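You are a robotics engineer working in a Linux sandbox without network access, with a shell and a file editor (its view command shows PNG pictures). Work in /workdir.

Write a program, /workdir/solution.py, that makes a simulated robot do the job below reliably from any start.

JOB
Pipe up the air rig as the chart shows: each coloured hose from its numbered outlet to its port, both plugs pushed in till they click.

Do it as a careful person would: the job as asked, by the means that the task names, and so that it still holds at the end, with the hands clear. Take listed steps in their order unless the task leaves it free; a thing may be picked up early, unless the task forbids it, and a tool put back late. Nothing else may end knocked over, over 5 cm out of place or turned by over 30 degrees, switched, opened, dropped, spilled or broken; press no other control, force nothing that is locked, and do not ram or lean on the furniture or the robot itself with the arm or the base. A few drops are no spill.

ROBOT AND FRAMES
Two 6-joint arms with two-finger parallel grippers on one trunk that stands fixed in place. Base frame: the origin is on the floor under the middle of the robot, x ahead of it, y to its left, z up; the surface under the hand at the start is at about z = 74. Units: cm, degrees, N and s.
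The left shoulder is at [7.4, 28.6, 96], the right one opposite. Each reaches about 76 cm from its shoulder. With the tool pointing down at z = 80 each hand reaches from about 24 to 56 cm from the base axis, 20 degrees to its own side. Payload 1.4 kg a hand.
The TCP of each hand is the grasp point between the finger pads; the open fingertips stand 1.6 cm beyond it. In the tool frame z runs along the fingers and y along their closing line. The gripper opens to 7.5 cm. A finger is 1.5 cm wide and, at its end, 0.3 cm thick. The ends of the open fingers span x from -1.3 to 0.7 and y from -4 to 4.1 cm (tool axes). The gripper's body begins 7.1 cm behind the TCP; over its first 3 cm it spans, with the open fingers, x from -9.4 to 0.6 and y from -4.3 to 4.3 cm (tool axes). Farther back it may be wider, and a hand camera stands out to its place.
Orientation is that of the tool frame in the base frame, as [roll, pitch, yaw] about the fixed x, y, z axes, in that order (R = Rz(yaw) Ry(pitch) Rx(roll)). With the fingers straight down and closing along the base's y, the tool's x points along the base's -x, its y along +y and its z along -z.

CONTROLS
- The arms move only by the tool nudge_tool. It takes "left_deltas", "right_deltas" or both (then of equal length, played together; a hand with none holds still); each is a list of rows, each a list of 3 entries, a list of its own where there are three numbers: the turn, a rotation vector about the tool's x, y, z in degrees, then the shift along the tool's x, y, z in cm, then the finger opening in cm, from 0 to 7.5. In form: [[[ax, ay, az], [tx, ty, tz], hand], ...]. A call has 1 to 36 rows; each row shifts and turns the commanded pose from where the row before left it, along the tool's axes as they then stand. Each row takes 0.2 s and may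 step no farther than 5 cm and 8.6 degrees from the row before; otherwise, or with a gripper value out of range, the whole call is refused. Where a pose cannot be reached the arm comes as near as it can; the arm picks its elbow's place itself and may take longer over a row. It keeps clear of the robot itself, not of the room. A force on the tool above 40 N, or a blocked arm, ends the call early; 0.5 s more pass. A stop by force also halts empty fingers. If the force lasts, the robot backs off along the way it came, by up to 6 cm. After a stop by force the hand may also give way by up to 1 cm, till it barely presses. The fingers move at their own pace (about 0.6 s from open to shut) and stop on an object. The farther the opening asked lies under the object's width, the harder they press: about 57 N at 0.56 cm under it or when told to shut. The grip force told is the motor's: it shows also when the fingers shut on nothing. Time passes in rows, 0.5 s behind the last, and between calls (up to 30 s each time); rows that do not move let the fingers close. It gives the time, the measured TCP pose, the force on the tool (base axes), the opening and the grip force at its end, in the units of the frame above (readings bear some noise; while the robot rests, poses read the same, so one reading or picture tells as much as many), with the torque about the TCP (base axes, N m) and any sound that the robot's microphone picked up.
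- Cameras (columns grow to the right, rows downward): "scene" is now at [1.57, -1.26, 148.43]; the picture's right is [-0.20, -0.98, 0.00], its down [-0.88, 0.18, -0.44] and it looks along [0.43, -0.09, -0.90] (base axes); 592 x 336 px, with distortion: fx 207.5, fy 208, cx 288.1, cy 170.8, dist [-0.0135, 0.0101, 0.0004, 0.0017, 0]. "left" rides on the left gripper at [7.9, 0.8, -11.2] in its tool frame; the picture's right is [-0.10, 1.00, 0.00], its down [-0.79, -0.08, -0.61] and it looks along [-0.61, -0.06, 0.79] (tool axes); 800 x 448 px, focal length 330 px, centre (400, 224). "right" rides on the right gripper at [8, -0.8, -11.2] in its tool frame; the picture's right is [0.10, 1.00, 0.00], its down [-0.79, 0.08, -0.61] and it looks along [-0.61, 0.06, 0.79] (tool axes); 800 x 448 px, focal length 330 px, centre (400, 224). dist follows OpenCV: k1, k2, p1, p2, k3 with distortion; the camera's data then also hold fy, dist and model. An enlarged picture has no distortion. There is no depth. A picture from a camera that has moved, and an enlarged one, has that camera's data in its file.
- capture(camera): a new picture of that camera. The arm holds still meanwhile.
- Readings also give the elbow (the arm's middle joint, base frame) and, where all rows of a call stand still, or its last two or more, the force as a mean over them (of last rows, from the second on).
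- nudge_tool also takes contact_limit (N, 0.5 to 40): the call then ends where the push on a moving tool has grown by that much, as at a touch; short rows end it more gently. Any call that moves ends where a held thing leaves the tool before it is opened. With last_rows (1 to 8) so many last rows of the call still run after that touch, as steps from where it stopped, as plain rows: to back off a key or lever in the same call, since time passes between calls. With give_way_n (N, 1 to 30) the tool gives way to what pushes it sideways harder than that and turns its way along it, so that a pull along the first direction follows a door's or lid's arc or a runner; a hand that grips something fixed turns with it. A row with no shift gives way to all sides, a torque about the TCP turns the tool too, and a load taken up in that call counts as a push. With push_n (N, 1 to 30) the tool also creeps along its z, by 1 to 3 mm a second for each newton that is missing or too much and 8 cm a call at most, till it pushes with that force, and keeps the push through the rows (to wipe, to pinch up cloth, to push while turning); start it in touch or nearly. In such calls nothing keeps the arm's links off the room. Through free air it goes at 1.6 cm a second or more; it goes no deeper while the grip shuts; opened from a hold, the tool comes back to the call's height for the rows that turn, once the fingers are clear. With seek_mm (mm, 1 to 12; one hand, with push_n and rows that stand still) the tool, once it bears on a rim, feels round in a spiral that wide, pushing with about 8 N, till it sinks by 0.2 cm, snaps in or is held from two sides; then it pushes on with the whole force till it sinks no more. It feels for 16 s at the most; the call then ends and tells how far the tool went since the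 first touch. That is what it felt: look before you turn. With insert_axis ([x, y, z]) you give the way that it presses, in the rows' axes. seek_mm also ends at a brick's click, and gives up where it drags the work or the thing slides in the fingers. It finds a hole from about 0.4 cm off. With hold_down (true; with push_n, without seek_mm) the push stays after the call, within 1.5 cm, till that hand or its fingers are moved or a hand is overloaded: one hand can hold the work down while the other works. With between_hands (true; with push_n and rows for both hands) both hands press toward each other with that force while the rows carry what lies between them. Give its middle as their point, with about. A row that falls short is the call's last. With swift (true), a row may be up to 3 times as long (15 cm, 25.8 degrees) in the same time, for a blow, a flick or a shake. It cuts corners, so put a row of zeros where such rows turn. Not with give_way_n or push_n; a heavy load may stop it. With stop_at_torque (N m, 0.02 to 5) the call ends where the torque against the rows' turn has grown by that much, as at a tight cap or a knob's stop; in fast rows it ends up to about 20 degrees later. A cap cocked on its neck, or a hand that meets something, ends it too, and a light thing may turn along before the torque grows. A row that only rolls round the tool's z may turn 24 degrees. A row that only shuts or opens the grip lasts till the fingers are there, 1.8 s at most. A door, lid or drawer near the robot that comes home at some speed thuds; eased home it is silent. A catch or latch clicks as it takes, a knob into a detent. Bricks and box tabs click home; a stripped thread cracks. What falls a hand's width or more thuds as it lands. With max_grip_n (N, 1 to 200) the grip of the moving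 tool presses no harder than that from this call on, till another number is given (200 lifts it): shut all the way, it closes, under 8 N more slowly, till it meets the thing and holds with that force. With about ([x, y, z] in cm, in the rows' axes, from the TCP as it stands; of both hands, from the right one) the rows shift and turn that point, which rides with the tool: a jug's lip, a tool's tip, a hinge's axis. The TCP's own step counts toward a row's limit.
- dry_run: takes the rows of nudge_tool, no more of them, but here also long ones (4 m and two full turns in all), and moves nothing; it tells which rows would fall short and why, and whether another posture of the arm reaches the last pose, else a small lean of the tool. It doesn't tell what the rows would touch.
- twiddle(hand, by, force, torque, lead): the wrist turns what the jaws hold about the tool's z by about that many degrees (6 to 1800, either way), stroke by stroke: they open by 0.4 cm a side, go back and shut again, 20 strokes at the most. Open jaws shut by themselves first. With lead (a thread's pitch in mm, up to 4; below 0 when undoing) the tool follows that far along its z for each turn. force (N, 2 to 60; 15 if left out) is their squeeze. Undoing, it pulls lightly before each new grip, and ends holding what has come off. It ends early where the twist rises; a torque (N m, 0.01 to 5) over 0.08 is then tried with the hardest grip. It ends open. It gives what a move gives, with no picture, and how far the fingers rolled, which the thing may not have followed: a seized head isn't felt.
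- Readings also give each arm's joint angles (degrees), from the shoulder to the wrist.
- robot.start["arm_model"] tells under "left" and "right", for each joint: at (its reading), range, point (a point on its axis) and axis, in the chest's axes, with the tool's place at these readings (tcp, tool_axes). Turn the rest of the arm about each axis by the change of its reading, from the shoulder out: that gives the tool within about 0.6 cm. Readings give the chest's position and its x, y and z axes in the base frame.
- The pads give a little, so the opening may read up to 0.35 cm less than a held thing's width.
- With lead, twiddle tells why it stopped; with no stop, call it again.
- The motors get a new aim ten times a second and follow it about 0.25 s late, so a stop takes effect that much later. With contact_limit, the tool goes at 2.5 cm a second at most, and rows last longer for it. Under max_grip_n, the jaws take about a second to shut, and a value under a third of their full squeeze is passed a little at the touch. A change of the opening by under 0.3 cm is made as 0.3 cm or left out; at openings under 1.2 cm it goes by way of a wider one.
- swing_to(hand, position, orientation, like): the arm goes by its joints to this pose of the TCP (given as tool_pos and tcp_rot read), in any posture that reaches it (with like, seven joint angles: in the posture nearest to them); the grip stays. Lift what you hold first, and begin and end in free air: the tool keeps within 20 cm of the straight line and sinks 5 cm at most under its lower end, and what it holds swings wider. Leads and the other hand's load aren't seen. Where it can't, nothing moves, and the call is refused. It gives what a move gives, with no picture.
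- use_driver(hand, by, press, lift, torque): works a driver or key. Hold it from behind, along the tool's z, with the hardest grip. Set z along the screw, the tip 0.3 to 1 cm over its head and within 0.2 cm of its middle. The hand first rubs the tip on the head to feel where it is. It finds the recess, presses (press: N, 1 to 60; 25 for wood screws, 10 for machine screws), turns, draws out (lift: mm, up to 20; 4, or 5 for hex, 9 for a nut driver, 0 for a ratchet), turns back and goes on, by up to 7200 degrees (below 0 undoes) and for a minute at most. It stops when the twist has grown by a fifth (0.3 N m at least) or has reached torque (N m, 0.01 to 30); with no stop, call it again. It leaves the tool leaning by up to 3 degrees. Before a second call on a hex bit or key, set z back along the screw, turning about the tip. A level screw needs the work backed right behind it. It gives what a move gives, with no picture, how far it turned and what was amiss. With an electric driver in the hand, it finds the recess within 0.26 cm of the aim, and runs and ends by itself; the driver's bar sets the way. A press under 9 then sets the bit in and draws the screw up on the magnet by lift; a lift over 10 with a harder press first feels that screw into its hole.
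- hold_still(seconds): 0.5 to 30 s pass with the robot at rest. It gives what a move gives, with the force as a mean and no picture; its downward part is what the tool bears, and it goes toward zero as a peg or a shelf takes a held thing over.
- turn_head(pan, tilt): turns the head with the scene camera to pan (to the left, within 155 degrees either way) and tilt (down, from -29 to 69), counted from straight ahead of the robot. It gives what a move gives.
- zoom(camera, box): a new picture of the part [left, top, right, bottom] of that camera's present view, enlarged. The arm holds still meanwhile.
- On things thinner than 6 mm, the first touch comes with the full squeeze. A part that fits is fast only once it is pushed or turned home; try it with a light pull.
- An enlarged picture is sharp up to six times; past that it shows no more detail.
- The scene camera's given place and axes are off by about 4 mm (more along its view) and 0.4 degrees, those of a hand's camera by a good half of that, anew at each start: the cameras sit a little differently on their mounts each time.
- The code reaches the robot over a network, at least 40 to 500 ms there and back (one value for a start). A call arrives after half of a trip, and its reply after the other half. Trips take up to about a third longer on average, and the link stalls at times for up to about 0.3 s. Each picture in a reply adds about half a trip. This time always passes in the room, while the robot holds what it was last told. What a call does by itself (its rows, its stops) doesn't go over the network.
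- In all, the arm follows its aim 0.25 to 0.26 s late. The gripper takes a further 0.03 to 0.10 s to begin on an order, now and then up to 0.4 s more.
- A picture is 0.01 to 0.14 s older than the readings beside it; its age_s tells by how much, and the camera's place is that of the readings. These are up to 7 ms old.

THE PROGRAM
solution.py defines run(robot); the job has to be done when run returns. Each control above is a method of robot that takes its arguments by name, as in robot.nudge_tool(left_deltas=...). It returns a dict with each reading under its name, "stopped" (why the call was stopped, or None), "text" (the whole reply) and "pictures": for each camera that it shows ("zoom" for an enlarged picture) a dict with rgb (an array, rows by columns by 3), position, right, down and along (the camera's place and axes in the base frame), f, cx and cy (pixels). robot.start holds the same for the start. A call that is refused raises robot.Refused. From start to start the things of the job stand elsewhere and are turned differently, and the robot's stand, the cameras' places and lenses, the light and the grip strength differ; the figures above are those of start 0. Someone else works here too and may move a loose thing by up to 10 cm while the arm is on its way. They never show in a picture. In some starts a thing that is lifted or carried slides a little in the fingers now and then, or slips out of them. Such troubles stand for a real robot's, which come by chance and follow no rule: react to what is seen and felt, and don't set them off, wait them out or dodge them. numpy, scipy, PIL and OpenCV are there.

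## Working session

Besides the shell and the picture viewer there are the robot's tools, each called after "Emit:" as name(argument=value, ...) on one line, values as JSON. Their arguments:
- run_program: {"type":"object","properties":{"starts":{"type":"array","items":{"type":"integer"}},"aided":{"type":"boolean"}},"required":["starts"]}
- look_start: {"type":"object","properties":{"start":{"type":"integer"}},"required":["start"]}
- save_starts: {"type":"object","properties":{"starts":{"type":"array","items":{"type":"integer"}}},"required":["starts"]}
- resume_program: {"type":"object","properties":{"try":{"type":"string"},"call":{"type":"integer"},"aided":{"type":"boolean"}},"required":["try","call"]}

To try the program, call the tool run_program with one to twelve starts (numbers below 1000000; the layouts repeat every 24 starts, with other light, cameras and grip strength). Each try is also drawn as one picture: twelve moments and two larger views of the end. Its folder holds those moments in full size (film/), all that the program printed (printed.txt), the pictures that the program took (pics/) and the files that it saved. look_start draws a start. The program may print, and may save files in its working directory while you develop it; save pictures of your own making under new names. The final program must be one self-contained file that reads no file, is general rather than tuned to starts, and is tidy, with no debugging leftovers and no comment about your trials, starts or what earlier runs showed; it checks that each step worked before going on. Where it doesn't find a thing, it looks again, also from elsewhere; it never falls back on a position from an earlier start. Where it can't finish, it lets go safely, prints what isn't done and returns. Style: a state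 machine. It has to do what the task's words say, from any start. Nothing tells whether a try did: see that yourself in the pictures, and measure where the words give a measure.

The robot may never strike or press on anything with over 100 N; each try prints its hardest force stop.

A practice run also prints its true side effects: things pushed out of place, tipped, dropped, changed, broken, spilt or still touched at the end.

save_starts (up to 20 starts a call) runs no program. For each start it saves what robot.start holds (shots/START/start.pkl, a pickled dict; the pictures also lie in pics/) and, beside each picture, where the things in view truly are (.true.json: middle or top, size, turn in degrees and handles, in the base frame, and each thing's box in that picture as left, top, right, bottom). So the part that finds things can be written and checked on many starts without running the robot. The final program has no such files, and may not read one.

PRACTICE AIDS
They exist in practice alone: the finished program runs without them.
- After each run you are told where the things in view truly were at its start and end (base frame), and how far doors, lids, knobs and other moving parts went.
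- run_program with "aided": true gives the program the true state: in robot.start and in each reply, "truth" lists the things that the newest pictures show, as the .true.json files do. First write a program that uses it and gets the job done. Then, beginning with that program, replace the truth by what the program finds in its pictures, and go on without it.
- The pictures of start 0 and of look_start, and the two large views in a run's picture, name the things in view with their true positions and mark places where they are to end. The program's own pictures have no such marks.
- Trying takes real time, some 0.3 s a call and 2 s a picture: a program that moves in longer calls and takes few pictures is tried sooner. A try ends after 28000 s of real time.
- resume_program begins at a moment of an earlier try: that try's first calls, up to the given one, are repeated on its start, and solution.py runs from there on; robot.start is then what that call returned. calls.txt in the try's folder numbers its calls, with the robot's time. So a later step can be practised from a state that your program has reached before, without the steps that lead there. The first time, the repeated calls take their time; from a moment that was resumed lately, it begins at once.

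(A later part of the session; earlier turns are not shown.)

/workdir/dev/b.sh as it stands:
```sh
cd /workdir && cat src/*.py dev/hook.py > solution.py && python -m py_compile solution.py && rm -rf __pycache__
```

```bash
cd /workdir; cat src/70_job.py; cat dev/hook.py
```

```text
# ---------------------------------------------------------------- the job

class Job:
    """The state machine: each state is a method that gives the next one.

    find_rig > read_chart > survey > choose, and from there one of
        take_plug > draw_back > carry > align > push > seat > check > let_go > survey
        take_plug > draw_back > lay > let_go > survey
        take_hose > draw_clear > lay > let_go > survey
    until survey finds nothing left to do: finish > report.
    withdraw, put_back, retake and recover deal with steps that did not work.
    """
    MOST_ROUNDS = 70  # moves and recoveries in all
    AIMS = ((0, 0), (0, 0), (0, 0), (0, 0.2), (0, -0.2), (0.2, 0), (-0.2, 0))  # left and up, try by try at a socket
    # y (to the arm's own side), x, z and tilt of the hand's looks for the rig, and of those in reserve
    SEARCH = ((38, 42, 94, 10), (18, 42, 94, 15), (14, 27, 94, 5), (0, 40, 89, 28))
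    WIDER_SEARCH = ((25, 30, 98, 25), (5, 30, 98, 25), (-5, 28, 92, 20), (12, 36, 90, 35))
    STATIONS = ((-2, 38), (-12, 22), (-26, 24), (-26, -2), (-12, 2), (-12, -18), (-26, -26), (-2, -38))  # rig axes

    def __init__(self, robot):
        self.robot = robot
        left, right = Arm(robot, "left"), Arm(robot, "right")
        left.other, right.other = right, left
        self.arms = {"left": left, "right": right}
        self.rig = Rig(self.arms)
        self.calibrated = set()
        self.chart = {}  # the two sockets of each colour
        self.filled = {}  # the colour in each socket that has its plug
        self.clicked = set()
        self.lead = np.zeros(2)  # how far left and up a stroke at the socket has to be aimed
        self.doubts = Counter()  # how often the plug in a socket was let go without a click, or taken hold of again
        self.setbacks = Setbacks()
        self.rounds = self.tries = 0
        self.busy = None  # the arm that is over the bench
        self.bench = self.move = self.held = self.hole = self.sight = None

    def run(self):
        state = self.find_rig
        while state:
            try:
                state = state()
            except (Trouble, ValueError, self.robot.Refused) as trouble:
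                print("Trouble:", trouble)
                state = self.recover

    # ---- getting about

    def travel(self, arm, pose, opening=None, height=None):
        arm.move(*([pose] if self.rig.place is None else route(arm, self.rig, arm.pose, pose, height)), opening=opening)

    def park(self, arm):
        self.travel(arm, (np.array([24.0, 44.0 * SIDES[arm.side], 95.0]), hand_axes(0, 5)), 7.5)

    def go(self, arm, pose, opening=None):
        """Brings an arm to a pose, once the other one is out of the way."""
        if self.busy is arm.other:
            self.park(arm.other)
        self.busy = arm
        self.travel(arm, pose, opening)

    def look_from(self, arm, place, heading, tilt):
        self.go(arm, within_reach(arm, (np.array(place, float), hand_axes(heading, tilt))), 7.5)
        return arm.look()

    # ---- finding things

    def find_rig(self):
        """Finds the rig with each hand's camera and calibrates that arm on it."""
        for arm in self.arms.values():
            self.park(arm)
        for side in sorted(set(SIDES) - self.calibrated):
            arm, sign, views, first = self.arms[side], SIDES[side], [], None
            for search in (self.SEARCH, self.WIDER_SEARCH):
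                if first is None:
                    views += [self.look_from(arm, (x, y * sign, z), 0, tilt) for y, x, z, tilt in search]
                    views[0].balance()
                    first = next(filter(self.rig.find, sorted(views, key=lambda view: -len(ring_blobs(view)))), None)
            if first is None:
                print("The", side, "hand's camera does not find the rig.")
                return self.finish
            self.rig.measure_fingertips(views)
            for view in sorted(views, key=lambda view: np.linalg.norm(view.q - first.q))[1:]:
                self.rig.add(view, reach=1.5)
            for y, heading, tilt in ((20, -30, 30), (-3, 15, 25), (10, 0, 30)):
                place = self.rig.place[0] - 11, y * sign, 87 if heading else 84
                self.rig.add(self.look_from(arm, place, heading * sign, tilt), reach=1.5)
            self.calibrated.add(side)
        return self.read_chart

    def read_chart(self):
        """Looks at the chart until each of its rows has been read the same from two places."""
        votes = Counter()
        for back, height, tilt in ((-7, 104, 46), (-12, 107, 42), (-4, 102, 50)):
            for side, across, heading in (("right", -2, 8), ("left", 9, -8), ("left", 15, -15), ("right", -8, 12)):
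                x, y, _ = self.rig.point([back, across, 0])
                votes.update(chart_rows(self.look_from(self.arms[side], (x, y, height), heading, tilt), self.rig))
                rows = sorted(row for row, count in votes.most_common(len(OUTLETS)) if count >= 2)
                if len({entry for row in rows for entry in row}) == 3 * len(OUTLETS):
                    self.chart = {colour: (outlet, port) for outlet, colour, port in rows}
                    return self.survey
        print("The chart cannot be read.")
        return self.finish

    def survey(self):
        """Looks over the bench and the sockets."""
        stations, views = [self.rig.point([u, v, 0]) for u, v in self.STATIONS], []
        for arm in sorted(self.arms.values(), key=lambda arm: arm is not self.busy):
            own = [place for place in stations if (place[1] > 0) == (arm.side == "left")]
            for x, y, _ in sorted(own, key=lambda place: abs(place[1]), reverse=arm is not self.busy):
                place = np.array([max(x, 25), y, 94])
                tilt = next((tilt for tilt in (0, 5, 10) if arm.reaches((place, hand_axes(0, tilt)))), 15)
                views.append(self.look_from(arm, place, 0, tilt))
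                label_view(views[-1], self.rig)
        self.filled = {}
        for colour, names in self.chart.items():
            for name in names:
                shown = plug_shown(views, self.rig, name, colour)
                if name in self.clicked and shown is not False or shown and self.doubts[name] > 2:
                    self.filled[name] = colour
                elif shown and self.doubts[name]:
                    return self.plan_retake(name, colour)
        loose = Counter(colour for colour, names in self.chart.items() for name in names if name not in self.filled)
        if not loose:
            proud = [name for name in proud_plugs(views, self.rig, self.filled) if self.doubts[name] < 2]
            return self.plan_retake(proud[0], self.filled[proud[0]]) if proud else self.finish
        self.bench = Bench(self.rig, views, loose, self.filled)
        self.bench.guess_hidden(loose, self.filled)
        return self.choose

    def choose(self):
        """Plans the next move. Where there is none, it forgets what has failed and looks once more."""
        self.rounds += 1
        if self.rounds > self.MOST_ROUNDS:
            return self.finish
        self.move = Planner(self.rig, self.bench, self.chart, self.filled, self.setbacks).next_move()
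        if self.move:
            return self.take_hose if self.move.grasp.by_hose else self.take_plug
        if not self.setbacks.places:
            return self.finish
        self.setbacks = Setbacks()
        return self.survey

    # ---- taking and laying down

    def hover(self, pose, hint=None):
        """Looks from just above a grasp; gives what that view shows of the bench."""
        arm, plug = self.move[:2]
        arm.adrift = True
        self.go(arm, within_reach(arm, pose), 3.0)
        view = arm.look()
        label_view(view, self.rig)
        return Bench(self.rig, [view], {plug.colour: 2}, self.filled, hint)

    def shut_on(self, pose, opening, narrowest, widest):
        """Goes down to a pose and shuts the fingers there on something of such a width."""
        arm = self.move.arm
        if not hand_fits(self.rig, pose, margin=-0.1):
            raise Trouble("the hand has no room")
        arm.move(shifted(pose, 1.9 * UP), opening=opening)
        arm.settle(shifted(pose, 1.7 * UP), GRIP, 0.15, 3)
        arm.move(shifted(pose, 0.2 * UP), step=0.6)
        arm.settle(pose, GRIP, 0.15, 2)
        arm.play([], 0.0, still=5)
        if not narrowest < arm.width < widest:
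            raise Trouble("the fingers shut on %.1f cm" % arm.width)

    def grip_plug(self, plug, pose, opening):
        """Takes a plug by its sleeve, and notes how it sits in the fingers."""
        self.shut_on(pose, opening, 1.0, 1.4)
        tool = self.move.arm.pose[1]
        along = unit(tool.T @ plug.axes[:, 0] * [1, 0, 1])
        left = np.array([0, np.sign(tool[:, 1] @ plug.axes[:, 1]), 0])
        self.held = Plug(plug.colour, GRIP + SET_BACK * along, np.c_[along, left, np.cross(along, left)])
        self.tries, self.lead = 0, np.zeros(2)

    def take_plug(self):
        """Looks at the plug once more from close by, and takes it where it lies now."""
        arm, plug, grasp = self.move[:3]
        swing = grasp.heading - plug.heading
        self.setbacks.places.append(grasp.place)
        for _ in range(2):
            expected = plug
            bench = self.hover(plug_pose(arm, plug, plug.place, plug.heading + swing, grasp.tilt, HOVER), plug)
            plug = min(bench.plugs, key=lambda plug: np.linalg.norm(plug.place - expected.place), default=None)
            moved = np.linalg.norm(plug.place - expected.place) if plug else np.inf
            if moved > 2.5 or abs(wrap(plug.heading - expected.heading)) > 35:
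                raise Trouble("the plug is not where it was")
            if moved < 1.2:
                break
        heading = plug.heading + swing
        place, opening, _ = straddle_plug(bench, bench.room(plug, bench.hose_at(plug)), plug, heading)
        self.grip_plug(plug, plug_pose(arm, plug, place, heading, grasp.tilt, TOUCH), opening)
        return self.draw_back

    def check_grip(self):
        if self.move.arm.width < 0.8:
            raise Trouble("the plug has left the fingers")

    def draw_back(self):
        """Draws the plug back before it is lifted, so that its nose does not take another hose along."""
        arm = self.move.arm
        back = -level(heading_of(arm.pose[1] @ self.held.axes[:, 0]))
        for distance in (4, 3, 2):
            pose = shifted(arm.pose, distance * back + 0.7 * UP)
            if arm.reaches(pose) and hand_fits(self.rig, pose):
                arm.move(pose, step=1.0)
                break
        self.check_grip()
        self.setbacks.places.pop()
        return self.carry if self.move.socket else self.lay

    def take_hose(self):
        """Looks at the hose once more from close by, and takes it with a light grip."""
        plug, grasp = self.move[1:3]
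        self.setbacks.places.append(grasp.place)
        bench = self.hover(grip_pose(*grasp[:3], HOVER))
        stretch = bench.stretch_at(plug.colour, grasp.place, grasp.heading)
        if stretch is None or abs(wrap(stretch[1] - grasp.heading)) > 35:
            raise Trouble("the hose is not where it was")
        place, heading, cells = stretch
        place, opening, _ = straddle(bench, bench.room(passed=cells), place, heading, HOSE_RADIUS + 0.15)
        self.shut_on(grip_pose(place, heading, grasp.tilt, TOUCH), opening, 0.12, 0.7)
        self.move.arm.play([], max_grip_n=HOSE_SQUEEZE)
        self.held = plug
        self.setbacks.drags[plug.colour] += 1
        self.setbacks.snagged.discard(plug.colour)
        return self.draw_clear

    def draw_clear(self):
        """Draws a hose that lies beside the rig outward, so that its plugs do not catch on the rig's corner."""
        arm = self.move.arm
        depth, across, _ = self.rig.local(arm.pose[0])
        if depth > -4:
            outward = np.sign(across) * 8 * self.rig.axes[:, 1] - 2 * self.rig.axes[:, 0]
            arm.move(shifted(arm.pose, 2 * UP), within_reach(arm, shifted(arm.pose, 2 * UP + outward)), step=1.5)
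        return self.lay

    def lay(self):
        """Lays what is held on its spot."""
        arm, _, grasp, _, spot = self.move
        pose = grip_pose(*spot, grasp.tilt, 0.3)
        self.travel(arm, shifted(pose, 2.5 * UP), height=DRAG if grasp.by_hose else None)
        arm.move(pose, step=0.7)
        return self.let_go

    def put_back(self):
        """Gives up a plug for now: it goes back to where it lay."""
        self.hole = None
        self.setbacks.places.append(self.move.grasp.place)
        self.move = self.move._replace(socket=None, spot=self.move.grasp[:2])
        return self.lay

    def let_go(self):
        """Opens the fingers and lifts the hand clear."""
        arm = self.busy
        if self.hole is not None and self.move.socket not in self.clicked:
            self.doubts[self.move.socket] += 1
        self.held = self.hole = None
        arm.play([], max(2.6, arm.opening), still=4, max_grip_n=200)
        arm.move(within_reach(arm, shifted(arm.pose, 5 * UP)), step=1.5)
        return self.survey if self.chart else self.find_rig

    # ---- plugging in

    def entry(self, depth):
        """The hand's pose with the held plug's tip so deep in the socket."""
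        return placing(self.held, self.hole + (depth - TIP) * self.rig.axes[:, 0], self.rig.axes)

    def tip(self):
        """Where the held plug's tip is from the socket's mouth: inward, to the left and up."""
        place, tool = self.move.arm.pose
        return (place + tool @ self.held.point(TIP) - self.hole) @ self.rig.axes

    def press(self, force, rows, still=3):
        """Pushes the held plug along the socket's axis, building the force up over some rows; says if it clicked."""
        arm = self.move.arm
        arm.anchor()
        before = arm.command
        target = arm.joints_for(self.entry(max(self.tip()[0], 0) + 0.15 * np.sign(force)))
        command = target + np.clip((target - arm.q) / 0.3, -1, 1) * arm.lag(target)
        command += arm.strain(target, self.held.place, force * self.rig.axes[:, 0])
        arm.play([before + (command - before) * (k + 1) / rows for k in range(rows)], still=still)
        self.check_grip()
        return "snap" in arm.reply["text"]

    def shove(self, force, rows):
        """Presses and slackens again; says if the plug clicked."""
        arm = self.move.arm
        clicked = self.press(force, rows)
        arm.play([arm.q])
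        return clicked or "snap" in arm.reply["text"]

    def stroke(self, depth, force=0.0):
        """Runs the tip along the socket's axis to a depth; gives how far beside its aim it ended."""
        arm, aim = self.move.arm, np.add(self.AIMS[self.tries], (0, DROOP))
        start, end = (shifted(self.entry(d), self.rig.axes[:, 1:] @ (aim + self.lead)) for d in (depth - 1.5, depth))
        arm.stroke(start, end, arm.strain(arm.q, self.held.place, force * self.rig.axes[:, 0]))
        return self.tip()[1:] - aim

    def carry(self):
        """Brings the held plug before its socket."""
        hole = self.rig.socket(self.move.socket)
        self.clicked.discard(self.move.socket)
        self.travel(self.move.arm, placing(self.held, hole - (TIP + 3.0) * self.rig.axes[:, 0], self.rig.axes))
        self.hole = hole
        return self.align

    def align(self):
        """Stops the plug's tip before its socket, and sees how the two stand to each other."""
        arm = self.move.arm
        self.check_grip()
        if self.tries >= len(self.AIMS):
            return self.put_back
        miss = self.stroke(-1.5)
        if self.tries == 0:
            self.lead -= miss
        if np.linalg.norm(self.lead) > 1.1:
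            print("The", self.held.colour, "hose is caught on something.")
            self.setbacks.snagged.add(self.held.colour)
            return self.put_back
        view = arm.look(HAND_ZOOM)
        self.held = fit_held(view, self.held, 0.03 if self.tries else 0.22)
        if self.held.score < 0.28 or not hand_fits(self.rig, self.entry(1.4), margin=-0.8):
            return self.put_back
        seen, score = find_hole(view, self.rig, self.move.socket, self.held)
        self.hole = seen if score > 0.6 else self.hole
        self.sight = unit(self.held.point(TIP) - (view.position - view.tool[0]) @ view.tool[1])
        return self.push

    def push(self):
        """Feels the tip into the socket. Where it meets the rim instead, that tells how far from the camera it is."""
        miss, touch = self.stroke(0.3, 3), self.tip()[0]
        if self.shove(12, 4):
            return self.check
        if self.tip()[0] > touch + 0.15:
            return self.seat
        self.lead -= miss
        self.held.place = self.held.place - self.sight * np.clip(touch, -0.6, 0.6) / (self.sight @ self.held.axes[:, 0])
        self.tries += 1
        return self.align

    def seat(self):
        """Pushes a plug that has found its socket home. Where it binds, the hand rocks it about its tip."""
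        for force, rock in ((21, 0), (22, 3), (23, 3), (23, -9)):
            axes = self.held.axes @ turn([0, rock, 0])
            self.held = Plug(self.held.colour, self.held.point(TIP) - TIP * axes[:, 0], axes)
            if self.shove(force, 8) or self.move.socket in self.clicked:
                return self.check
        return self.withdraw

    def check(self):
        """Tries the plug that has clicked with a light pull, and presses it up again."""
        depth = self.tip()[0]
        self.shove(-4, 3)
        if self.tip()[0] < depth - 0.7:
            return self.withdraw
        self.shove(12, 3)
        self.clicked.add(self.move.socket)
        self.setbacks.drags[self.held.colour] = 0
        print("The", self.held.colour, "plug has clicked into", self.move.socket)
        return self.let_go

    def withdraw(self):
        """Draws the plug back from its socket for another try; one that sticks stays there for now."""
        self.tries += 1
        self.clicked.discard(self.move.socket)
        self.move.arm.move(self.entry(-2.0), step=0.8)
        if self.tip()[0] > 0:
            return self.let_go
        return self.align if self.tries < 2 else self.put_back

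    def plan_retake(self, name, colour):
        self.rounds += 1
        self.doubts[name] += 1
        plug = seated_plug(self.rig, name, colour)
        grasp = Grasp(plug.point(-12), plug.heading, PLUG_TILTS[0], False)
        self.move = Move(arms_for(self.rig, name)[0], plug, grasp, name, None)
        return self.retake

    def retake(self):
        """Takes hold again of a plug that sits in its socket but is not home."""
        arm, plug, _, name, _ = self.move
        pose = socket_pose(self.rig, name)
        arm.adrift = True
        self.go(arm, shifted(pose, 3.5 * UP), 2.6)
        self.grip_plug(plug, pose, 2.6)
        self.hole = arm.pose[0] + arm.pose[1] @ self.held.point(SEATED)
        return self.seat

    # ---- ending

    def recover(self):
        """After trouble: puts a held plug back where it lay, or lets go, and then looks again."""
        self.rounds += 1
        if self.rounds > self.MOST_ROUNDS + 6:
            return self.report
        for arm in self.arms.values():
            arm.adrift = True
        if self.busy is None:
            return self.find_rig
        if self.held and self.busy.width > 0.8 and (self.hole is None or self.tip()[0] < -0.5):
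            if self.move.socket or self.move.spot[0] is not self.move.grasp.place:
                return self.put_back
        return self.let_go

    def finish(self):
        """Takes both hands away from the rig."""
        self.rounds = max(self.rounds, self.MOST_ROUNDS)
        for arm in self.arms.values():
            self.park(arm)
        return self.report

    def report(self):
        missing = [name for name in Rig.SOCKETS if name not in self.clicked or name not in self.filled]
        print("Not done: no plug is home in " + ", ".join(missing) if missing else "All hoses are plugged in.")


def run(robot):
    Job(robot).run()

# ---- dev hook
import pickle, time as _time, builtins as _b, traceback as _tb
np.set_printoptions(precision=2, suppress=True, linewidth=200)
LOG = []; DBG = open('dbg.txt', 'w'); BRIEF = []
def print(*a): _b.print(*a, file=DBG, flush=True)
class _Robot:
    def __init__(s, robot):
        s._r = robot; s.start = robot.start; s.Refused = robot.Refused; s.n = 0; s.truth = {}; s.t = 0
    def __getattr__(s, name):
        f = getattr(s._r, name)
        def g(**k):
            try: r = f(**k)
            except s.Refused as e: print('  REFUSED', name, str(e)[:200]); raise
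            s.n += 1; s.t = r.get('t', s.t)
            if r.get('truth') is not None: s.truth = r['truth']
            odd = [l for l in r['text'].split('\n') if ('heard' in l and 'snap' not in l) or 'short' in l]
            if odd or (r.get('stopped') and 'blocked' not in r['stopped']): print('  TEXT', s.n, TAG[0], name, str(odd)[:200], (r.get('stopped') or '')[:110])
            return r
        return g
_look = Arm.look
def look(s, box=None):
    v = _look(s, box); j = JOB[0]
    LOG.append(dict(n=s.robot.n, side=s.side, box=box, reply={k: x for k, x in s.reply.items() if k not in ('pictures', 'truth', 'text', 'arm_model')},
                    truth=s.robot.truth, offset=s.offset.copy(), mount=s.mount.copy(), base=s.base.copy(), gains=s.gains.copy(), q=s.q.copy(), tag=TAG[0], rig=j.rig.place, held=j.held and (j.held.colour, j.held.place, j.held.axes), socket=j.move and j.move.socket, filled=dict(j.filled), qs={k: a.q.copy() for k, a in j.arms.items()}, k=len(MAPS), failures=list(j.setbacks.places), clicked=set(j.clicked)))
    if TAG[0] == 'survey': VIEWS.append(v); del VIEWS[:-8]
    return v
Arm.look = look
TAG = ['']; VIEWS = []; Job.MOST_ROUNDS = 34
PAL=np.array([(0,100,255),(255,0,0),(255,220,0),(0,0,0),(0,170,0),(220,220,200),(255,0,255),(120,120,120)],np.uint8)
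def draw_bench(b,move=None,k=2):
    im=cv2.resize(PAL[b.map],None,fx=k,fy=k,interpolation=cv2.INTER_NEAREST)
    P=lambda p:tuple(int((i+.5)*k) for i in b.cells(p)[::-1])
    m=cv2.resize(np.uint8(b.fixed),None,fx=k,fy=k,interpolation=cv2.INTER_NEAREST)>0; im[m]=im[m]*0.8
    for p in b.plugs: cv2.arrowedLine(im,P(p.point(-2)),P(p.point(3)),[int(c) for c in PAL[COLOURS.index(p.colour)]] if p.score else (255,128,0),6,tipLength=.3)
    for n in Rig.SOCKETS: cv2.circle(im,P(b.rig.socket(n)),3,(0,255,255),-1)
    if move:
        cv2.circle(im,P(move.grasp.place),10,(200,0,200),2)
        cv2.line(im,P(move.grasp.place),P(b.rig.socket(move.socket) if move.socket else move.spot[0]),(200,0,200),1)
        if move.spot: cv2.arrowedLine(im,P(move.spot[0]),P(move.spot[0]+3*level(move.spot[1])),(200,0,200),3)
    return im
MAPS = []
def _wrap(name):
    f = getattr(Job, name)
    def g(s):
        TAG[0] = name; t0 = _time.process_time()
        if name in ('put_back', 'withdraw', 'retake', 'recover'): print('  >', name, s.robot.n); BRIEF.append('T' if name == 'retake' else name[0].upper())
        r = f(s)
        if name == 'find_rig': print('rig', s.rig.place, len(s.rig.fingertips), [a.mount for a in s.arms.values()])
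        if name == 'read_chart': print('chart', s.robot.n, s.chart)
        if name == 'survey' and VIEWS:
            odd = [(n, plug_shown(VIEWS[-8:], s.rig, n, c)) for c, ns in s.chart.items() for n in ns]
            odd = [o for o in odd if o[1] != (o[0] in s.clicked)]
            if odd: print('  SHOWN', odd)
        if name == 'check': BRIEF.append('+' if r.__name__ != 'withdraw' and r != s.withdraw else '?')
        if name == 'lay': BRIEF.append('h' if s.move.grasp.by_hose else 'l')
        if name == 'choose':
            m = s.move; G = m and m.grasp
            print('#%d call %d t %.0f n=%d cpu %.1f' % (len(MAPS), s.robot.n, s.robot.t, sum(p.score > 0 for p in s.bench.plugs), _time.process_time() - t0), m and '%s %s %s h%.0f t%.0f %s -> %s' % (m.arm.side, m.plug.colour + (' r%.1f p%.0f' % (m.plug.rise, m.plug.pitch)) * int(m.plug.rise > 0.15), G.place[:2], G.heading, G.tilt, 'HOSE' * G.by_hose, m.socket or (m.spot[0][:2], round(m.spot[1]))))
            MAPS.append(0); cv2.imwrite('map%02d.png' % (len(MAPS) - 1), draw_bench(s.bench, m)[::-1, ::-1, ::-1])
        if name == 'align' and s.hole is not None:
            print('  held', s.held.place, 'pitch %.1f score %.2f' % (np.degrees(np.arcsin((hand_axes(0, s.move.grasp.tilt) @ s.held.axes)[2, 0])), s.held.score), 'hole', (s.hole - s.rig.socket(s.move.socket))[1:], 'tip', s.tip())
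        return r
    setattr(Job, name, g)
for _n in ('find_rig', 'read_chart', 'survey', 'choose', 'take_plug', 'take_hose', 'draw_back', 'draw_clear', 'lay', 'put_back', 'let_go', 'carry', 'align', 'push', 'seat', 'check', 'withdraw', 'retake', 'recover', 'finish'): _wrap(_n)
JOB = []; PLAYS = []
_play = Arm.play
def play(s, commands, opening=None, still=2, via=(), **k):
    q0 = s.q.copy(); r = _play(s, commands, opening, still, via, **k); j = JOB[0]
    PLAYS.append(dict(n=s.robot.n, side=s.side, tag=TAG[0], k=len(MAPS), q0=q0, cmd=commands[-1] if len(commands) else None, q=s.q.copy(), stop=r, offset=s.offset, base=s.base, mount=s.mount,
        reply={k: x for k, x in s.reply.items() if k.startswith(s.side)}, snap='snap' in s.reply['text'], held=j.held and (j.held.place, j.held.axes), hole=j.hole))
    return r
Arm.play = play
_settle = Arm.settle
def settle(s, pose, point=np.zeros(3), within=0.08, tries=5):
    e = _settle(s, pose, point, within, tries)
    if tries == 2 and TAG[0] != 'lay': print('  settled %.2f' % e, s.pose[0] + s.pose[1] @ point - pose[0] - pose[1] @ point)
    return e
Arm.settle = settle
_press, _shove = Job.press, Job.shove
def press(s, force, rows, still=3):
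    r = _press(s, force, rows, still); a = s.move.arm; PLAYS[-1]['force'] = force
    if force > 2: _b.print('    F', force, s.tip(), a.force, 'STOP' * bool(a.reply['stopped']), 'SNAP' * r, file=DBG, end='' if force > 5 else '\n')
    return r
def shove(s, force, rows):
    r = _shove(s, force, rows); print('    ->', s.tip()); return r
Job.press, Job.shove = press, shove
_stroke = Job.stroke
def stroke(s, depth, force=0.0):
    m = _stroke(s, depth, force); PLAYS[-1]['force'] = force
    if force: print('    poke', s.tries, s.tip(), 'lead', s.lead); BRIEF.append('.' * (s.tries > 0))
    return m
Job.stroke = stroke
_init = Job.__init__
def _i(s, r): _init(s, r); JOB.append(s)
Job.__init__ = _i
_run = run
def run(robot):
    r = _Robot(robot)
    try: _run(r)
    except Exception: print(_tb.format_exc()); _b.print('CRASH', _tb.format_exc()[-300:])
    finally:
        pickle.dump(dict(start={k: x for k, x in robot.start.items() if k != 'pictures'}, log=LOG, plays=PLAYS), open('log.pkl', 'wb'))
        _b.print('calls', r.n, 't', r.t, 'cpu', round(_time.process_time(), 1), ''.join(BRIEF), len(JOB[0].clicked)); DBG.close()
```

```bash
cd /workdir; sh dev/b.sh
```

```text
(no output)
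```

Emit:
run_program(starts=[74,76,78,80,81,82,84,87,88,89,91,93])

```text
start 74: the program ran to its end; ended at 1036 s after 620 calls; force stops 0; side effects: none; picture: runs/035_start74/film.png
truly, at the start (base frame, cm): blue air hose middle [32.2, 3.4, 74.3]; blue hose plug middle [44.0, 4.8, 74.6], turned -100.0 degrees; blue hose plug middle [42.7, -2.2, 74.6], turned -100.0 degrees; red air hose middle [31.3, -8.4, 74.3]; red hose plug middle [43.2, -7.9, 74.6], turned -106.0 degrees; red hose plug middle [41.3, -14.9, 74.6], turned -106.0 degrees; yellow air hose middle [52.7, 40.7, 74.3]; yellow hose plug middle [66.3, 39.5, 74.6], turned -110.0 degrees; black air hose middle [33.4, 21.1, 74.3]; black hose plug middle [45.0, 24.2, 74.6], turned -92.0 degrees; black hose plug middle [44.7, 17.0, 74.6], turned -92.0 degrees; green air hose middle [31.3, -30.9, 74.3]; green hose plug middle [44.2, -26.5, 74.6], turned -86.0 degrees; green hose plug middle [44.7, -33.7, 74.6], turned -86.0 degrees
truly, at the end (base frame, cm): blue air hose middle [36.9, 17.0, 75.9]; blue hose plug middle [47.4, 13.2, 77.6], turned -90.0 degrees; red air hose middle [37.9, 16.6, 76.2]; red hose plug middle [47.4, 9.4, 77.6], turned -90.0 degrees; yellow air hose middle [43.5, -8.7, 76.9]; yellow hose plug middle [47.4, 5.6, 77.6], turned -90.0 degrees; yellow hose plug middle [47.4, -14.8, 77.6], turned 88.0 degrees; black air hose middle [37.3, -3.6, 75.9]; black hose plug middle [47.4, -8.2, 77.6], turned -90.0 degrees; black hose plug middle [47.4, 1.8, 77.6], turned -90.0 degrees; green air hose middle [36.5, -11.1, 76.1]; green hose plug middle [47.4, -19.8, 77.6], turned -90.0 degrees; green hose plug middle [47.4, -2.0, 77.6], turned -90.0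 degrees
calls 620 t 1036.4 cpu 39.8 ll+.+++++h+l+++ 10

start 76: the program ran to its end; ended at 1383 s after 654 calls; force stops 0; side effects: none; picture: runs/035_start76/film.png
truly, at the start (base frame, cm): blue air hose middle [28.0, 3.2, 74.3]; blue hose plug middle [40.1, 6.0, 74.6], turned -90.0 degrees; blue hose plug middle [38.5, 1.0, 74.6], turned -80.0 degrees; red air hose middle [32.8, -7.9, 74.3]; red hose plug middle [44.6, -10.8, 74.6], turned -115.0 degrees; red hose plug middle [40.5, -16.7, 74.6], turned -123.0 degrees; yellow air hose middle [48.9, 43.5, 74.3]; yellow hose plug middle [61.3, 37.9, 74.6], turned -130.0 degrees; yellow hose plug middle [56.7, 32.3, 74.6], turned -130.0 degrees; black air hose middle [32.8, 27.0, 74.3]; black hose plug middle [44.2, 23.5, 74.6], turned -125.0 degrees; black hose plug middle [40.1, 17.6, 74.6], turned -125.0 degrees; green air hose middle [34.2, -18.0, 74.3]; green hose plug middle [47.0, -22.7, 74.6], turned -125.0 degrees; green hose plug middle [42.9, -28.6, 74.6], turned -125.0 degrees
truly, at the end (base frame, cm): blue air hose middle [36.9, 17.0, 75.9]; blue hose plug middle [47.4, 13.2, 77.6], turned -90.0 degrees; blue hose plug middle [47.4, 18.8, 77.6], turned -90.0 degrees; red air hose middle [37.9, 16.5, 76.2]; red hose plug middle [47.4, 9.4, 77.6], turned -90.0 degrees; red hose plug middle [47.4, 23.8, 77.6], turned -90.0 degrees; yellow air hose middle [37.3, -5.0, 76.1]; yellow hose plug middle [47.4, -14.8, 77.6], turned -90.0 degrees; yellow hose plug middle [47.4, 5.6, 77.6], turned -90.0 degrees; black air hose middle [37.4, -3.3, 75.6]; black hose plug middle [47.4, -8.2, 77.6], turned -90.0 degrees; black hose plug middle [47.4, 1.8, 77.6], turned -90.0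 degrees; green air hose middle [38.9, -7.1, 77.1]; green hose plug middle [47.4, -2.0, 77.6], turned -90.0 degrees; green hose plug middle [47.4, -19.8, 77.6], turned -91.0 degrees
calls 654 t 1383.2 cpu 41.1 ll++++++h+l.++h+ 10

start 78: the program ran to its end; ended at 1153 s after 678 calls; force stops 0; side effects: none; picture: runs/035_start78/film.png
truly, at the start (base frame, cm): blue air hose middle [34.6, 15.5, 74.3]; blue hose plug middle [46.3, 18.5, 74.6], turned -93.0 degrees; blue hose plug middle [45.6, 11.2, 74.6], turned -91.0 degrees; red air hose middle [35.7, -11.5, 74.3]; red hose plug middle [42.9, -2.0, 74.6], turned -55.0 degrees; red hose plug middle [47.1, -7.9, 74.6], turned -55.0 degrees; yellow air hose middle [48.2, 46.2, 74.3]; yellow hose plug middle [61.0, 41.3, 74.6], turned -126.0 degrees; yellow hose plug middle [56.7, 35.5, 74.6], turned -126.0 degrees; black air hose middle [33.1, 17.5, 74.4]; black hose plug middle [43.6, 21.8, 74.6], turned -84.0 degrees; black hose plug middle [45.1, 16.9, 74.6], turned -79.0 degrees; green air hose middle [44.8, -24.3, 74.3]; green hose plug middle [58.3, -25.9, 74.6], turned -112.0 degrees; green hose plug middle [55.7, -32.6, 74.6], turned -112.0 degrees
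truly, at the end (base frame, cm): blue air hose middle [41.3, 22.4, 76.0]; blue hose plug middle [52.4, 23.8, 77.6], turned -90.0 degrees; blue hose plug middle [52.4, 18.2, 77.6], turned -90.0 degrees; red air hose middle [42.9, 21.5, 76.2]; red hose plug middle [52.4, 14.4, 77.6], turned -90.0 degrees; red hose plug middle [52.4, 28.8, 77.6], turned -90.0 degrees; yellow air hose middle [43.8, -1.1, 77.6]; yellow hose plug middle [52.4, 10.6, 77.6], turned -90.0 degrees; yellow hose plug middle [52.4, -9.8, 77.6], turned -35.0 degrees; black air hose middle [45.1, -2.5, 75.8]; black hose plug middle [52.4, 6.8, 77.6], turned -90.0 degrees; black hose plug middle [52.4, -3.2, 77.6], turned -90.0 degrees; green air hose middle [41.1, -5.4, 77.0]; green hose plug middle [52.4, -14.8, 77.6], turned -90.0 degrees; green hose plug middle [52.4, 3.0, 77.6], turned -90.0 degrees
calls 678 t 1153.2 cpu 45.5 ll++++l++hl+l+++ 10

start 80: the program ran to its end; ended at 1647 s after 879 calls; force stops 1, the hardest at 40 N; side effects: none; picture: runs/035_start80/film.png
truly, at the start (base frame, cm): blue air hose middle [38.9, 3.7, 74.3]; blue hose plug middle [50.6, 6.4, 74.6], turned -94.0 degrees; blue hose plug middle [50.0, -0.8, 74.6], turned -94.0 degrees; red air hose middle [25.9, -4.3, 74.3]; red hose plug middle [35.9, 3.3, 74.7], turned -67.0 degrees; red hose plug middle [37.6, -5.2, 74.6], turned -75.0 degrees; yellow air hose middle [54.4, 32.3, 74.3]; yellow hose plug middle [64.5, 41.4, 74.6], turned -64.0 degrees; yellow hose plug middle [67.7, 34.9, 74.6], turned -64.0 degrees; black air hose middle [39.7, 13.8, 74.3]; black hose plug middle [47.1, 23.1, 74.6], turned -56.0 degrees; black hose plug middle [51.2, 17.2, 74.6], turned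 -56.0 degrees; green air hose middle [33.4, -27.8, 74.3]; green hose plug middle [47.0, -26.6, 74.6], turned -100.0 degrees; green hose plug middle [45.8, -33.7, 74.6], turned -100.0 degrees
truly, at the end (base frame, cm): blue air hose middle [41.9, 15.3, 76.1]; blue hose plug middle [52.4, 13.2, 77.6], turned -90.0 degrees; blue hose plug middle [52.4, 18.7, 77.6], turned -88.0 degrees; red air hose middle [41.5, 16.1, 75.9]; red hose plug middle [52.4, 23.8, 77.6], turned -90.0 degrees; red hose plug middle [52.4, 9.4, 77.6], turned -90.0 degrees; yellow air hose middle [42.4, -5.0, 76.2]; yellow hose plug middle [52.4, -14.8, 77.6], turned -90.0 degrees; yellow hose plug middle [52.4, 5.6, 77.6], turned -90.0 degrees; black air hose middle [42.4, -3.4, 75.8]; black hose plug middle [52.4, -8.2, 77.6], turned -90.0 degrees; black hose plug middle [52.4, 1.8, 77.6], turned -90.0 degrees; green air hose middle [41.5, -11.0, 76.2]; green hose plug middle [52.4, -19.8, 77.6], turned -90.0 degrees; green hose plug middle [52.4, -2.0, 77.6], turned -90.0 degrees
calls 879 t 1646.9 cpu 58.6 ll++hllRll...+l+l.+++l++.+ 10

start 81: the program ran to its end; ended at 1405 s after 740 calls; force stops 0; side effects: none; picture: runs/035_start81/film.png
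truly, at the start (base frame, cm): blue air hose middle [37.8, 1.1, 74.3]; blue hose plug middle [49.6, -0.4, 74.6], turned -115.0 degrees; blue hose plug middle [46.6, -6.9, 74.6], turned -115.0 degrees; red air hose middle [37.9, -21.2, 74.3]; red hose plug middle [47.3, -14.0, 74.6], turned -68.0 degrees; red hose plug middle [49.5, -19.7, 74.6], turned -65.0 degrees; yellow air hose middle [48.9, 23.0, 74.3]; yellow hose plug middle [58.9, 31.2, 74.6], turned -56.0 degrees; yellow hose plug middle [62.9, 25.2, 74.6], turned -56.0 degrees; black air hose middle [34.3, 16.9, 74.3]; black hose plug middle [46.2, 16.4, 74.6], turned -110.0 degrees; black hose plug middle [43.7, 9.6, 74.6], turned -110.0 degrees; green air hose middle [33.4, -32.7, 74.4]; green hose plug middle [46.0, -29.9, 74.6], turned 107.0 degrees; green hose plug middle [45.3, -36.8, 74.8], turned 62.0 degrees
truly, at the end (base frame, cm): blue air hose middle [41.8, 11.7, 76.0]; blue hose plug middle [52.4, 8.2, 77.6], turned -90.0 degrees; blue hose plug middle [52.4, 13.8, 77.6], turned -90.0 degrees; red air hose middle [43.0, 11.5, 76.2]; red hose plug middle [52.4, 4.4, 77.6], turned -90.0 degrees; red hose plug middle [52.4, 18.8, 77.6], turned -89.0 degrees; yellow air hose middle [42.9, -8.8, 76.4]; yellow hose plug middle [52.4, 0.6, 77.6], turned 90.0 degrees; yellow hose plug middle [52.4, -19.8, 77.6], turned 89.0 degrees; black air hose middle [42.4, -8.3, 75.6]; black hose plug middle [52.4, -13.2, 77.6], turned -90.0 degrees; black hose plug middle [52.4, -3.2, 77.6], turned -90.0 degrees; green air hose middle [42.6, -16.9, 77.6]; green hose plug middle [52.4, -24.8, 77.6], turned 90.0 degrees; green hose plug middle [52.4, -7.0, 77.6], turned 91.0 degrees
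calls 740 t 1405.0 cpu 52.9 lll+++++l+l+l++hh+ 10

start 82: the program ran to its end; ended at 1743 s after 779 calls; force stops 0; side effects: none; picture: runs/035_start82/film.png
truly, at the start (base frame, cm): blue air hose middle [37.8, 5.6, 74.3]; blue hose plug middle [50.4, 5.6, 74.6], turned -125.0 degrees; blue hose plug middle [46.3, -0.3, 74.6], turned -125.0 degrees; red air hose middle [36.8, -5.4, 74.3]; red hose plug middle [48.6, -7.3, 74.6], turned -117.0 degrees; red hose plug middle [45.3, -13.7, 74.6], turned -117.0 degrees; yellow air hose middle [36.8, 21.2, 74.3]; yellow hose plug middle [48.7, 27.9, 74.6], turned -76.0 degrees; yellow hose plug middle [50.4, 20.9, 74.6], turned -76.0 degrees; black air hose middle [30.1, 12.1, 74.4]; black hose plug middle [40.8, 16.3, 74.7], turned -84.0 degrees; black hose plug middle [42.1, 10.1, 74.6], turned -85.0 degrees; green air hose middle [43.2, -35.9, 74.3]; green hose plug middle [52.3, -25.7, 74.6], turned -57.0 degrees; green hose plug middle [56.3, -31.7, 74.6], turned -57.0 degrees
truly, at the end (base frame, cm): blue air hose middle [41.8, 16.6, 76.1]; blue hose plug middle [52.4, 13.2, 77.6], turned -90.0 degrees; blue hose plug middle [52.4, 18.8, 77.6], turned -90.0 degrees; red air hose middle [43.0, 16.4, 76.2]; red hose plug middle [52.4, 9.4, 77.6], turned -90.0 degrees; red hose plug middle [52.4, 23.8, 77.6], turned -89.0 degrees; yellow air hose middle [42.3, -4.9, 76.2]; yellow hose plug middle [52.4, -14.8, 77.6], turned -90.0 degrees; yellow hose plug middle [52.4, 5.6, 77.6], turned -90.0 degrees; black air hose middle [42.3, -3.3, 75.8]; black hose plug middle [52.4, -8.2, 77.6], turned -90.0 degrees; black hose plug middle [52.4, 1.8, 77.6], turned -90.0 degrees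; green air hose middle [41.5, -11.0, 76.2]; green hose plug middle [52.4, -19.8, 77.6], turned -90.0 degrees; green hose plug middle [52.4, -2.0, 77.6], turned -90.0 degrees
calls 779 t 1743.0 cpu 56.4 lllllll+++++++l+l++ 10

start 84: the program ran to its end; ended at 1195 s after 679 calls; force stops 0; side effects: none; picture: runs/035_start84/film.png
truly, at the start (base frame, cm): blue air hose middle [32.0, 13.1, 74.5]; blue hose plug middle [44.8, 15.5, 74.6], turned -99.0 degrees; blue hose plug middle [39.4, 1.8, 75.1], turned -131.0 degrees; red air hose middle [38.8, 6.4, 74.3]; red hose plug middle [50.3, 9.2, 74.6], turned -99.0 degrees; red hose plug middle [49.9, 1.1, 74.6], turned -96.0 degrees; yellow air hose middle [52.9, 49.5, 74.3]; yellow hose plug middle [66.5, 50.9, 74.6], turned -99.0 degrees; yellow hose plug middle [65.3, 43.8, 74.6], turned -99.0 degrees; black air hose middle [39.5, 23.0, 74.3]; black hose plug middle [50.9, 26.4, 74.6], turned -91.0 degrees; black hose plug middle [50.9, 19.2, 74.6], turned -91.0 degrees; green air hose middle [46.8, -16.6, 74.3]; green hose plug middle [60.3, -14.3, 74.6], turned -96.0 degrees; green hose plug middle [59.6, -21.5, 74.6], turned -96.0 degrees
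truly, at the end (base frame, cm): blue air hose middle [41.9, 27.0, 75.9]; blue hose plug middle [52.4, 23.2, 77.6], turned -90.0 degrees; blue hose plug middle [52.4, 28.8, 77.6], turned -90.0 degrees; red air hose middle [42.9, 26.6, 76.2]; red hose plug middle [52.4, 19.4, 77.6], turned -90.0 degrees; red hose plug middle [52.4, 33.8, 77.6], turned -90.0 degrees; yellow air hose middle [42.1, 5.3, 76.2]; yellow hose plug middle [52.4, -4.8, 77.6], turned -90.0 degrees; yellow hose plug middle [52.4, 15.6, 77.6], turned -90.0 degrees; black air hose middle [42.3, 6.8, 75.8]; black hose plug middle [52.4, 1.8, 77.6], turned -90.0 degrees; black hose plug middle [52.4, 11.8, 77.6], turned -90.0 degrees; green air hose middle [41.5, -1.0, 76.1]; green hose plug middle [52.4, -9.8, 77.6], turned -90.0 degrees; green hose plug middle [52.4, 8.0, 77.6], turned -90.0 degrees
calls 679 t 1194.5 cpu 42.9 ll++l++++h++lh++ 10

start 87: the program ran to its end; ended at 1064 s after 622 calls; force stops 0; side effects: none; picture: runs/035_start87/film.png
truly, at the start (base frame, cm): blue air hose middle [34.6, 12.1, 74.3]; blue hose plug middle [45.8, 16.1, 74.6], turned -88.0 degrees; blue hose plug middle [46.1, 8.9, 74.6], turned -88.0 degrees; red air hose middle [36.9, 1.1, 74.3]; red hose plug middle [48.0, 5.5, 74.6], turned -86.0 degrees; red hose plug middle [48.5, -1.7, 74.6], turned -86.0 degrees; yellow air hose middle [58.6, 43.7, 74.3]; yellow hose plug middle [72.2, 42.1, 74.6], turned -112.0 degrees; yellow hose plug middle [69.5, 35.4, 74.6], turned -112.0 degrees; black air hose middle [35.2, 26.8, 74.3]; black hose plug middle [46.3, 31.3, 74.6], turned -85.0 degrees; black hose plug middle [46.9, 24.1, 74.6], turned -85.0 degrees; green air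 hose middle [34.7, -16.2, 74.3]; green hose plug middle [46.2, -8.9, 74.6], turned -73.0 degrees; green hose plug middle [48.4, -15.7, 74.6], turned -73.0 degrees
truly, at the end (base frame, cm): blue air hose middle [41.9, 26.9, 75.9]; blue hose plug middle [52.4, 23.2, 77.6], turned -90.0 degrees; blue hose plug middle [52.4, 28.8, 77.6], turned -90.0 degrees; red air hose middle [42.9, 26.6, 76.2]; red hose plug middle [52.4, 19.4, 77.6], turned -90.0 degrees; red hose plug middle [52.4, 33.8, 77.6], turned -90.0 degrees; yellow air hose middle [42.2, 5.2, 76.2]; yellow hose plug middle [52.4, -4.8, 77.6], turned -90.0 degrees; yellow hose plug middle [52.4, 15.6, 77.6], turned -90.0 degrees; black air hose middle [42.3, 6.7, 75.8]; black hose plug middle [52.4, 1.8, 77.6], turned -90.0 degrees; black hose plug middle [52.4, 11.8, 77.6], turned -90.0 degrees; green air hose middle [41.5, -1.1, 76.1]; green hose plug middle [52.4, -9.8, 77.6], turned -90.0 degrees; green hose plug middle [52.4, 8.0, 77.6], turned -90.0 degrees
calls 622 t 1064.4 cpu 41.1 ll++++++hh++++ 10

start 88: the program ran to its end; ended at 1303 s after 670 calls; force stops 0; side effects: none; picture: runs/035_start88/film.png
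truly, at the start (base frame, cm): blue air hose middle [35.2, 12.2, 74.3]; blue hose plug middle [46.7, 15.3, 74.6], turned -92.0 degrees; blue hose plug middle [46.4, 8.1, 74.6], turned -92.0 degrees; red air hose middle [38.4, -3.9, 74.3]; red hose plug middle [49.5, 0.5, 74.6], turned -86.0 degrees; red hose plug middle [50.0, -6.7, 74.6], turned -86.0 degrees; yellow air hose middle [60.5, 51.8, 74.3]; yellow hose plug middle [73.6, 48.0, 74.6], turned -122.0 degrees; yellow hose plug middle [69.9, 41.8, 74.6], turned -122.0 degrees; black air hose middle [38.2, 25.6, 74.3]; black hose plug middle [48.3, 31.9, 74.6], turned -75.0 degrees; black hose plug middle [50.1, 25.0, 74.6], turned -75.0 degrees; green air hose middle [44.9, -23.0, 74.3]; green hose plug middle [57.3, -17.3, 74.6], turned -80.0 degrees; green hose plug middle [58.5, -24.4, 74.6], turned -80.0 degrees
truly, at the end (base frame, cm): blue air hose middle [41.9, 27.0, 75.9]; blue hose plug middle [52.4, 23.2, 77.6], turned -90.0 degrees; blue hose plug middle [52.4, 28.8, 77.6], turned -90.0 degrees; red air hose middle [42.9, 26.6, 76.3]; red hose plug middle [52.4, 19.4, 77.6], turned -90.0 degrees; red hose plug middle [52.4, 33.8, 77.6], turned -90.0 degrees; yellow air hose middle [42.1, 5.4, 76.2]; yellow hose plug middle [52.4, -4.8, 77.6], turned -90.0 degrees; yellow hose plug middle [52.4, 15.6, 77.6], turned -90.0 degrees; black air hose middle [42.3, 6.7, 75.8]; black hose plug middle [52.4, 1.8, 77.6], turned -90.0 degrees; black hose plug middle [52.4, 11.8, 77.6], turned -90.0 degrees; green air hose middle [41.6, -0.9, 76.2]; green hose plug middle [52.4, -9.8, 77.6], turned -90.0 degrees; green hose plug middle [52.4, 8.0, 77.6], turned -89.0 degrees
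calls 670 t 1302.4 cpu 41.3 ll++++.++h+.+l+l+ 10

start 89: the program ran to its end; ended at 1320 s after 721 calls; force stops 0; side effects: none; picture: runs/035_start89/film.png
truly, at the start (base frame, cm): blue air hose middle [38.8, 1.0, 74.3]; blue hose plug middle [50.7, 2.3, 74.6], turned -101.0 degrees; blue hose plug middle [49.1, -4.7, 74.6], turned -99.0 degrees; red air hose middle [35.5, -4.5, 74.5]; red hose plug middle [46.9, -0.9, 74.6], turned -88.0 degrees; red hose plug middle [46.9, -8.1, 74.6], turned -90.0 degrees; yellow air hose middle [39.2, 44.9, 74.3]; yellow hose plug middle [52.7, 46.9, 74.6], turned -97.0 degrees; yellow hose plug middle [51.9, 39.8, 74.6], turned -97.0 degrees; black air hose middle [35.3, 12.4, 74.3]; black hose plug middle [46.6, 16.4, 74.6], turned -88.0 degrees; black hose plug middle [46.9, 9.2, 74.6], turned -88.0 degrees; green air hose middle [56.1, -20.4, 74.3]; green hose plug middle [69.2, -15.2, 74.6], turned -105.0 degrees; green hose plug middle [67.4, -22.1, 74.6], turned -105.0 degrees
truly, at the end (base frame, cm): blue air hose middle [41.8, 20.8, 76.0]; blue hose plug middle [52.4, 18.2, 77.6], turned -90.0 degrees; red air hose middle [43.1, 21.9, 76.1]; red hose plug middle [52.4, 14.4, 77.6], turned -90.0 degrees; yellow air hose middle [42.5, -0.1, 76.2]; yellow hose plug middle [52.4, -9.8, 77.6], turned -90.0 degrees; yellow hose plug middle [52.4, 10.6, 77.6], turned -90.0 degrees; black air hose middle [42.3, 1.7, 75.8]; black hose plug middle [52.4, -3.2, 77.6], turned -90.0 degrees; black hose plug middle [52.4, 6.8, 77.6], turned -90.0 degrees; green air hose middle [42.0, -6.5, 76.2]; green hose plug middle [52.4, -14.8, 77.6], turned -90.0 degrees; green hose plug middle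 [52.4, 3.0, 77.6], turned -90.0 degrees
calls 721 t 1320.0 cpu 48.5 lllll+++++++l+h++ 10

start 91: the program ran to its end; ended at 1153 s after 626 calls; force stops 0; side effects: none; picture: runs/035_start91/film.png
truly, at the start (base frame, cm): blue air hose middle [36.5, 8.4, 74.3]; blue hose plug middle [46.2, 15.4, 74.6], turned -71.0 degrees; blue hose plug middle [48.5, 8.6, 74.6], turned -71.0 degrees; red air hose middle [36.2, -4.5, 74.3]; red hose plug middle [46.7, 1.1, 74.6], turned -80.0 degrees; red hose plug middle [48.0, -6.0, 74.6], turned -80.0 degrees; yellow air hose middle [45.3, 48.3, 74.3]; black air hose middle [39.1, 31.2, 74.3]; black hose plug middle [50.8, 29.0, 74.6], turned -118.0 degrees; black hose plug middle [47.4, 22.7, 74.6], turned -118.0 degrees; green air hose middle [37.5, -16.1, 74.3]; green hose plug middle [50.6, -19.9, 74.6], turned -121.0 degrees; green hose plug middle [46.9, -26.1, 74.6], turned -121.0 degrees
truly, at the end (base frame, cm): blue air hose middle [41.9, 27.0, 75.9]; blue hose plug middle [52.4, 23.2, 77.6], turned -90.0 degrees; blue hose plug middle [52.4, 28.8, 77.6], turned -90.0 degrees; red air hose middle [42.9, 26.6, 76.2]; red hose plug middle [52.4, 19.4, 77.6], turned -90.0 degrees; red hose plug middle [52.4, 33.8, 77.6], turned -90.0 degrees; yellow air hose middle [42.2, 5.4, 76.2]; yellow hose plug middle [52.4, -4.8, 77.6], turned -90.0 degrees; yellow hose plug middle [52.4, 15.6, 77.6], turned -90.0 degrees; black air hose middle [42.3, 6.7, 75.8]; black hose plug middle [52.4, 1.8, 77.6], turned -90.0 degrees; black hose plug middle [52.4, 11.8, 77.6], turned -90.0 degrees; green air hose middle [41.6, -0.8, 76.1]; green hose plug middle [52.4, -9.8, 77.6], turned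 -90.0 degrees; green hose plug middle [52.4, 8.0, 77.6], turned -90.0 degrees
calls 626 t 1152.8 cpu 39.8 ll++++.++l+++l+ 10

start 93: the program ran to its end; ended at 1238 s after 747 calls; force stops 0; side effects: none; picture: runs/035_start93/film.png
truly, at the start (base frame, cm): blue air hose middle [32.1, -5.2, 74.5]; blue hose plug middle [44.8, -2.1, 74.6], turned -89.0 degrees; blue hose plug middle [41.9, -10.6, 74.6], turned -95.0 degrees; red air hose middle [25.8, -4.3, 74.3]; red hose plug middle [36.8, 0.5, 74.6], turned -84.0 degrees; red hose plug middle [37.5, -6.5, 74.6], turned -85.0 degrees; yellow air hose middle [37.6, 27.7, 74.3]; yellow hose plug middle [47.8, 36.1, 74.6], turned -61.0 degrees; yellow hose plug middle [51.4, 29.8, 74.6], turned -61.0 degrees; black air hose middle [29.8, 17.4, 74.3]; black hose plug middle [40.4, 22.7, 74.6], turned -81.0 degrees; black hose plug middle [41.6, 15.6, 74.6], turned -81.0 degrees; green air hose middle [29.2, -23.4, 74.3]; green hose plug middle [42.4, -26.9, 74.6], turned -120.0 degrees; green hose plug middle [38.8, -33.1, 74.6], turned -120.0 degrees
truly, at the end (base frame, cm): blue air hose middle [36.8, 16.7, 76.0]; blue hose plug middle [47.4, 13.2, 77.6], turned -90.0 degrees; blue hose plug middle [47.4, 18.8, 77.6], turned -90.0 degrees; red air hose middle [38.0, 16.5, 76.2]; red hose plug middle [47.4, 9.4, 77.6], turned -90.0 degrees; red hose plug middle [47.4, 23.8, 77.6], turned -90.0 degrees; yellow air hose middle [38.9, -5.1, 77.0]; yellow hose plug middle [47.4, 5.6, 77.6], turned -90.0 degrees; yellow hose plug middle [47.4, -14.8, 77.6], turned 0.0 degrees; black air hose middle [36.2, -3.7, 76.0]; black hose plug middle [47.4, 1.8, 77.6], turned -90.0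 degrees; black hose plug middle [47.4, -8.2, 77.6], turned -90.0 degrees; green air hose middle [36.5, -10.9, 76.4]; green hose plug middle [47.4, -19.8, 77.6], turned -90.0 degrees; green hose plug middle [47.4, -2.0, 77.6], turned -90.0 degrees
calls 747 t 1238.4 cpu 50.9 lll++ll++l.+l++l+++ 10
```

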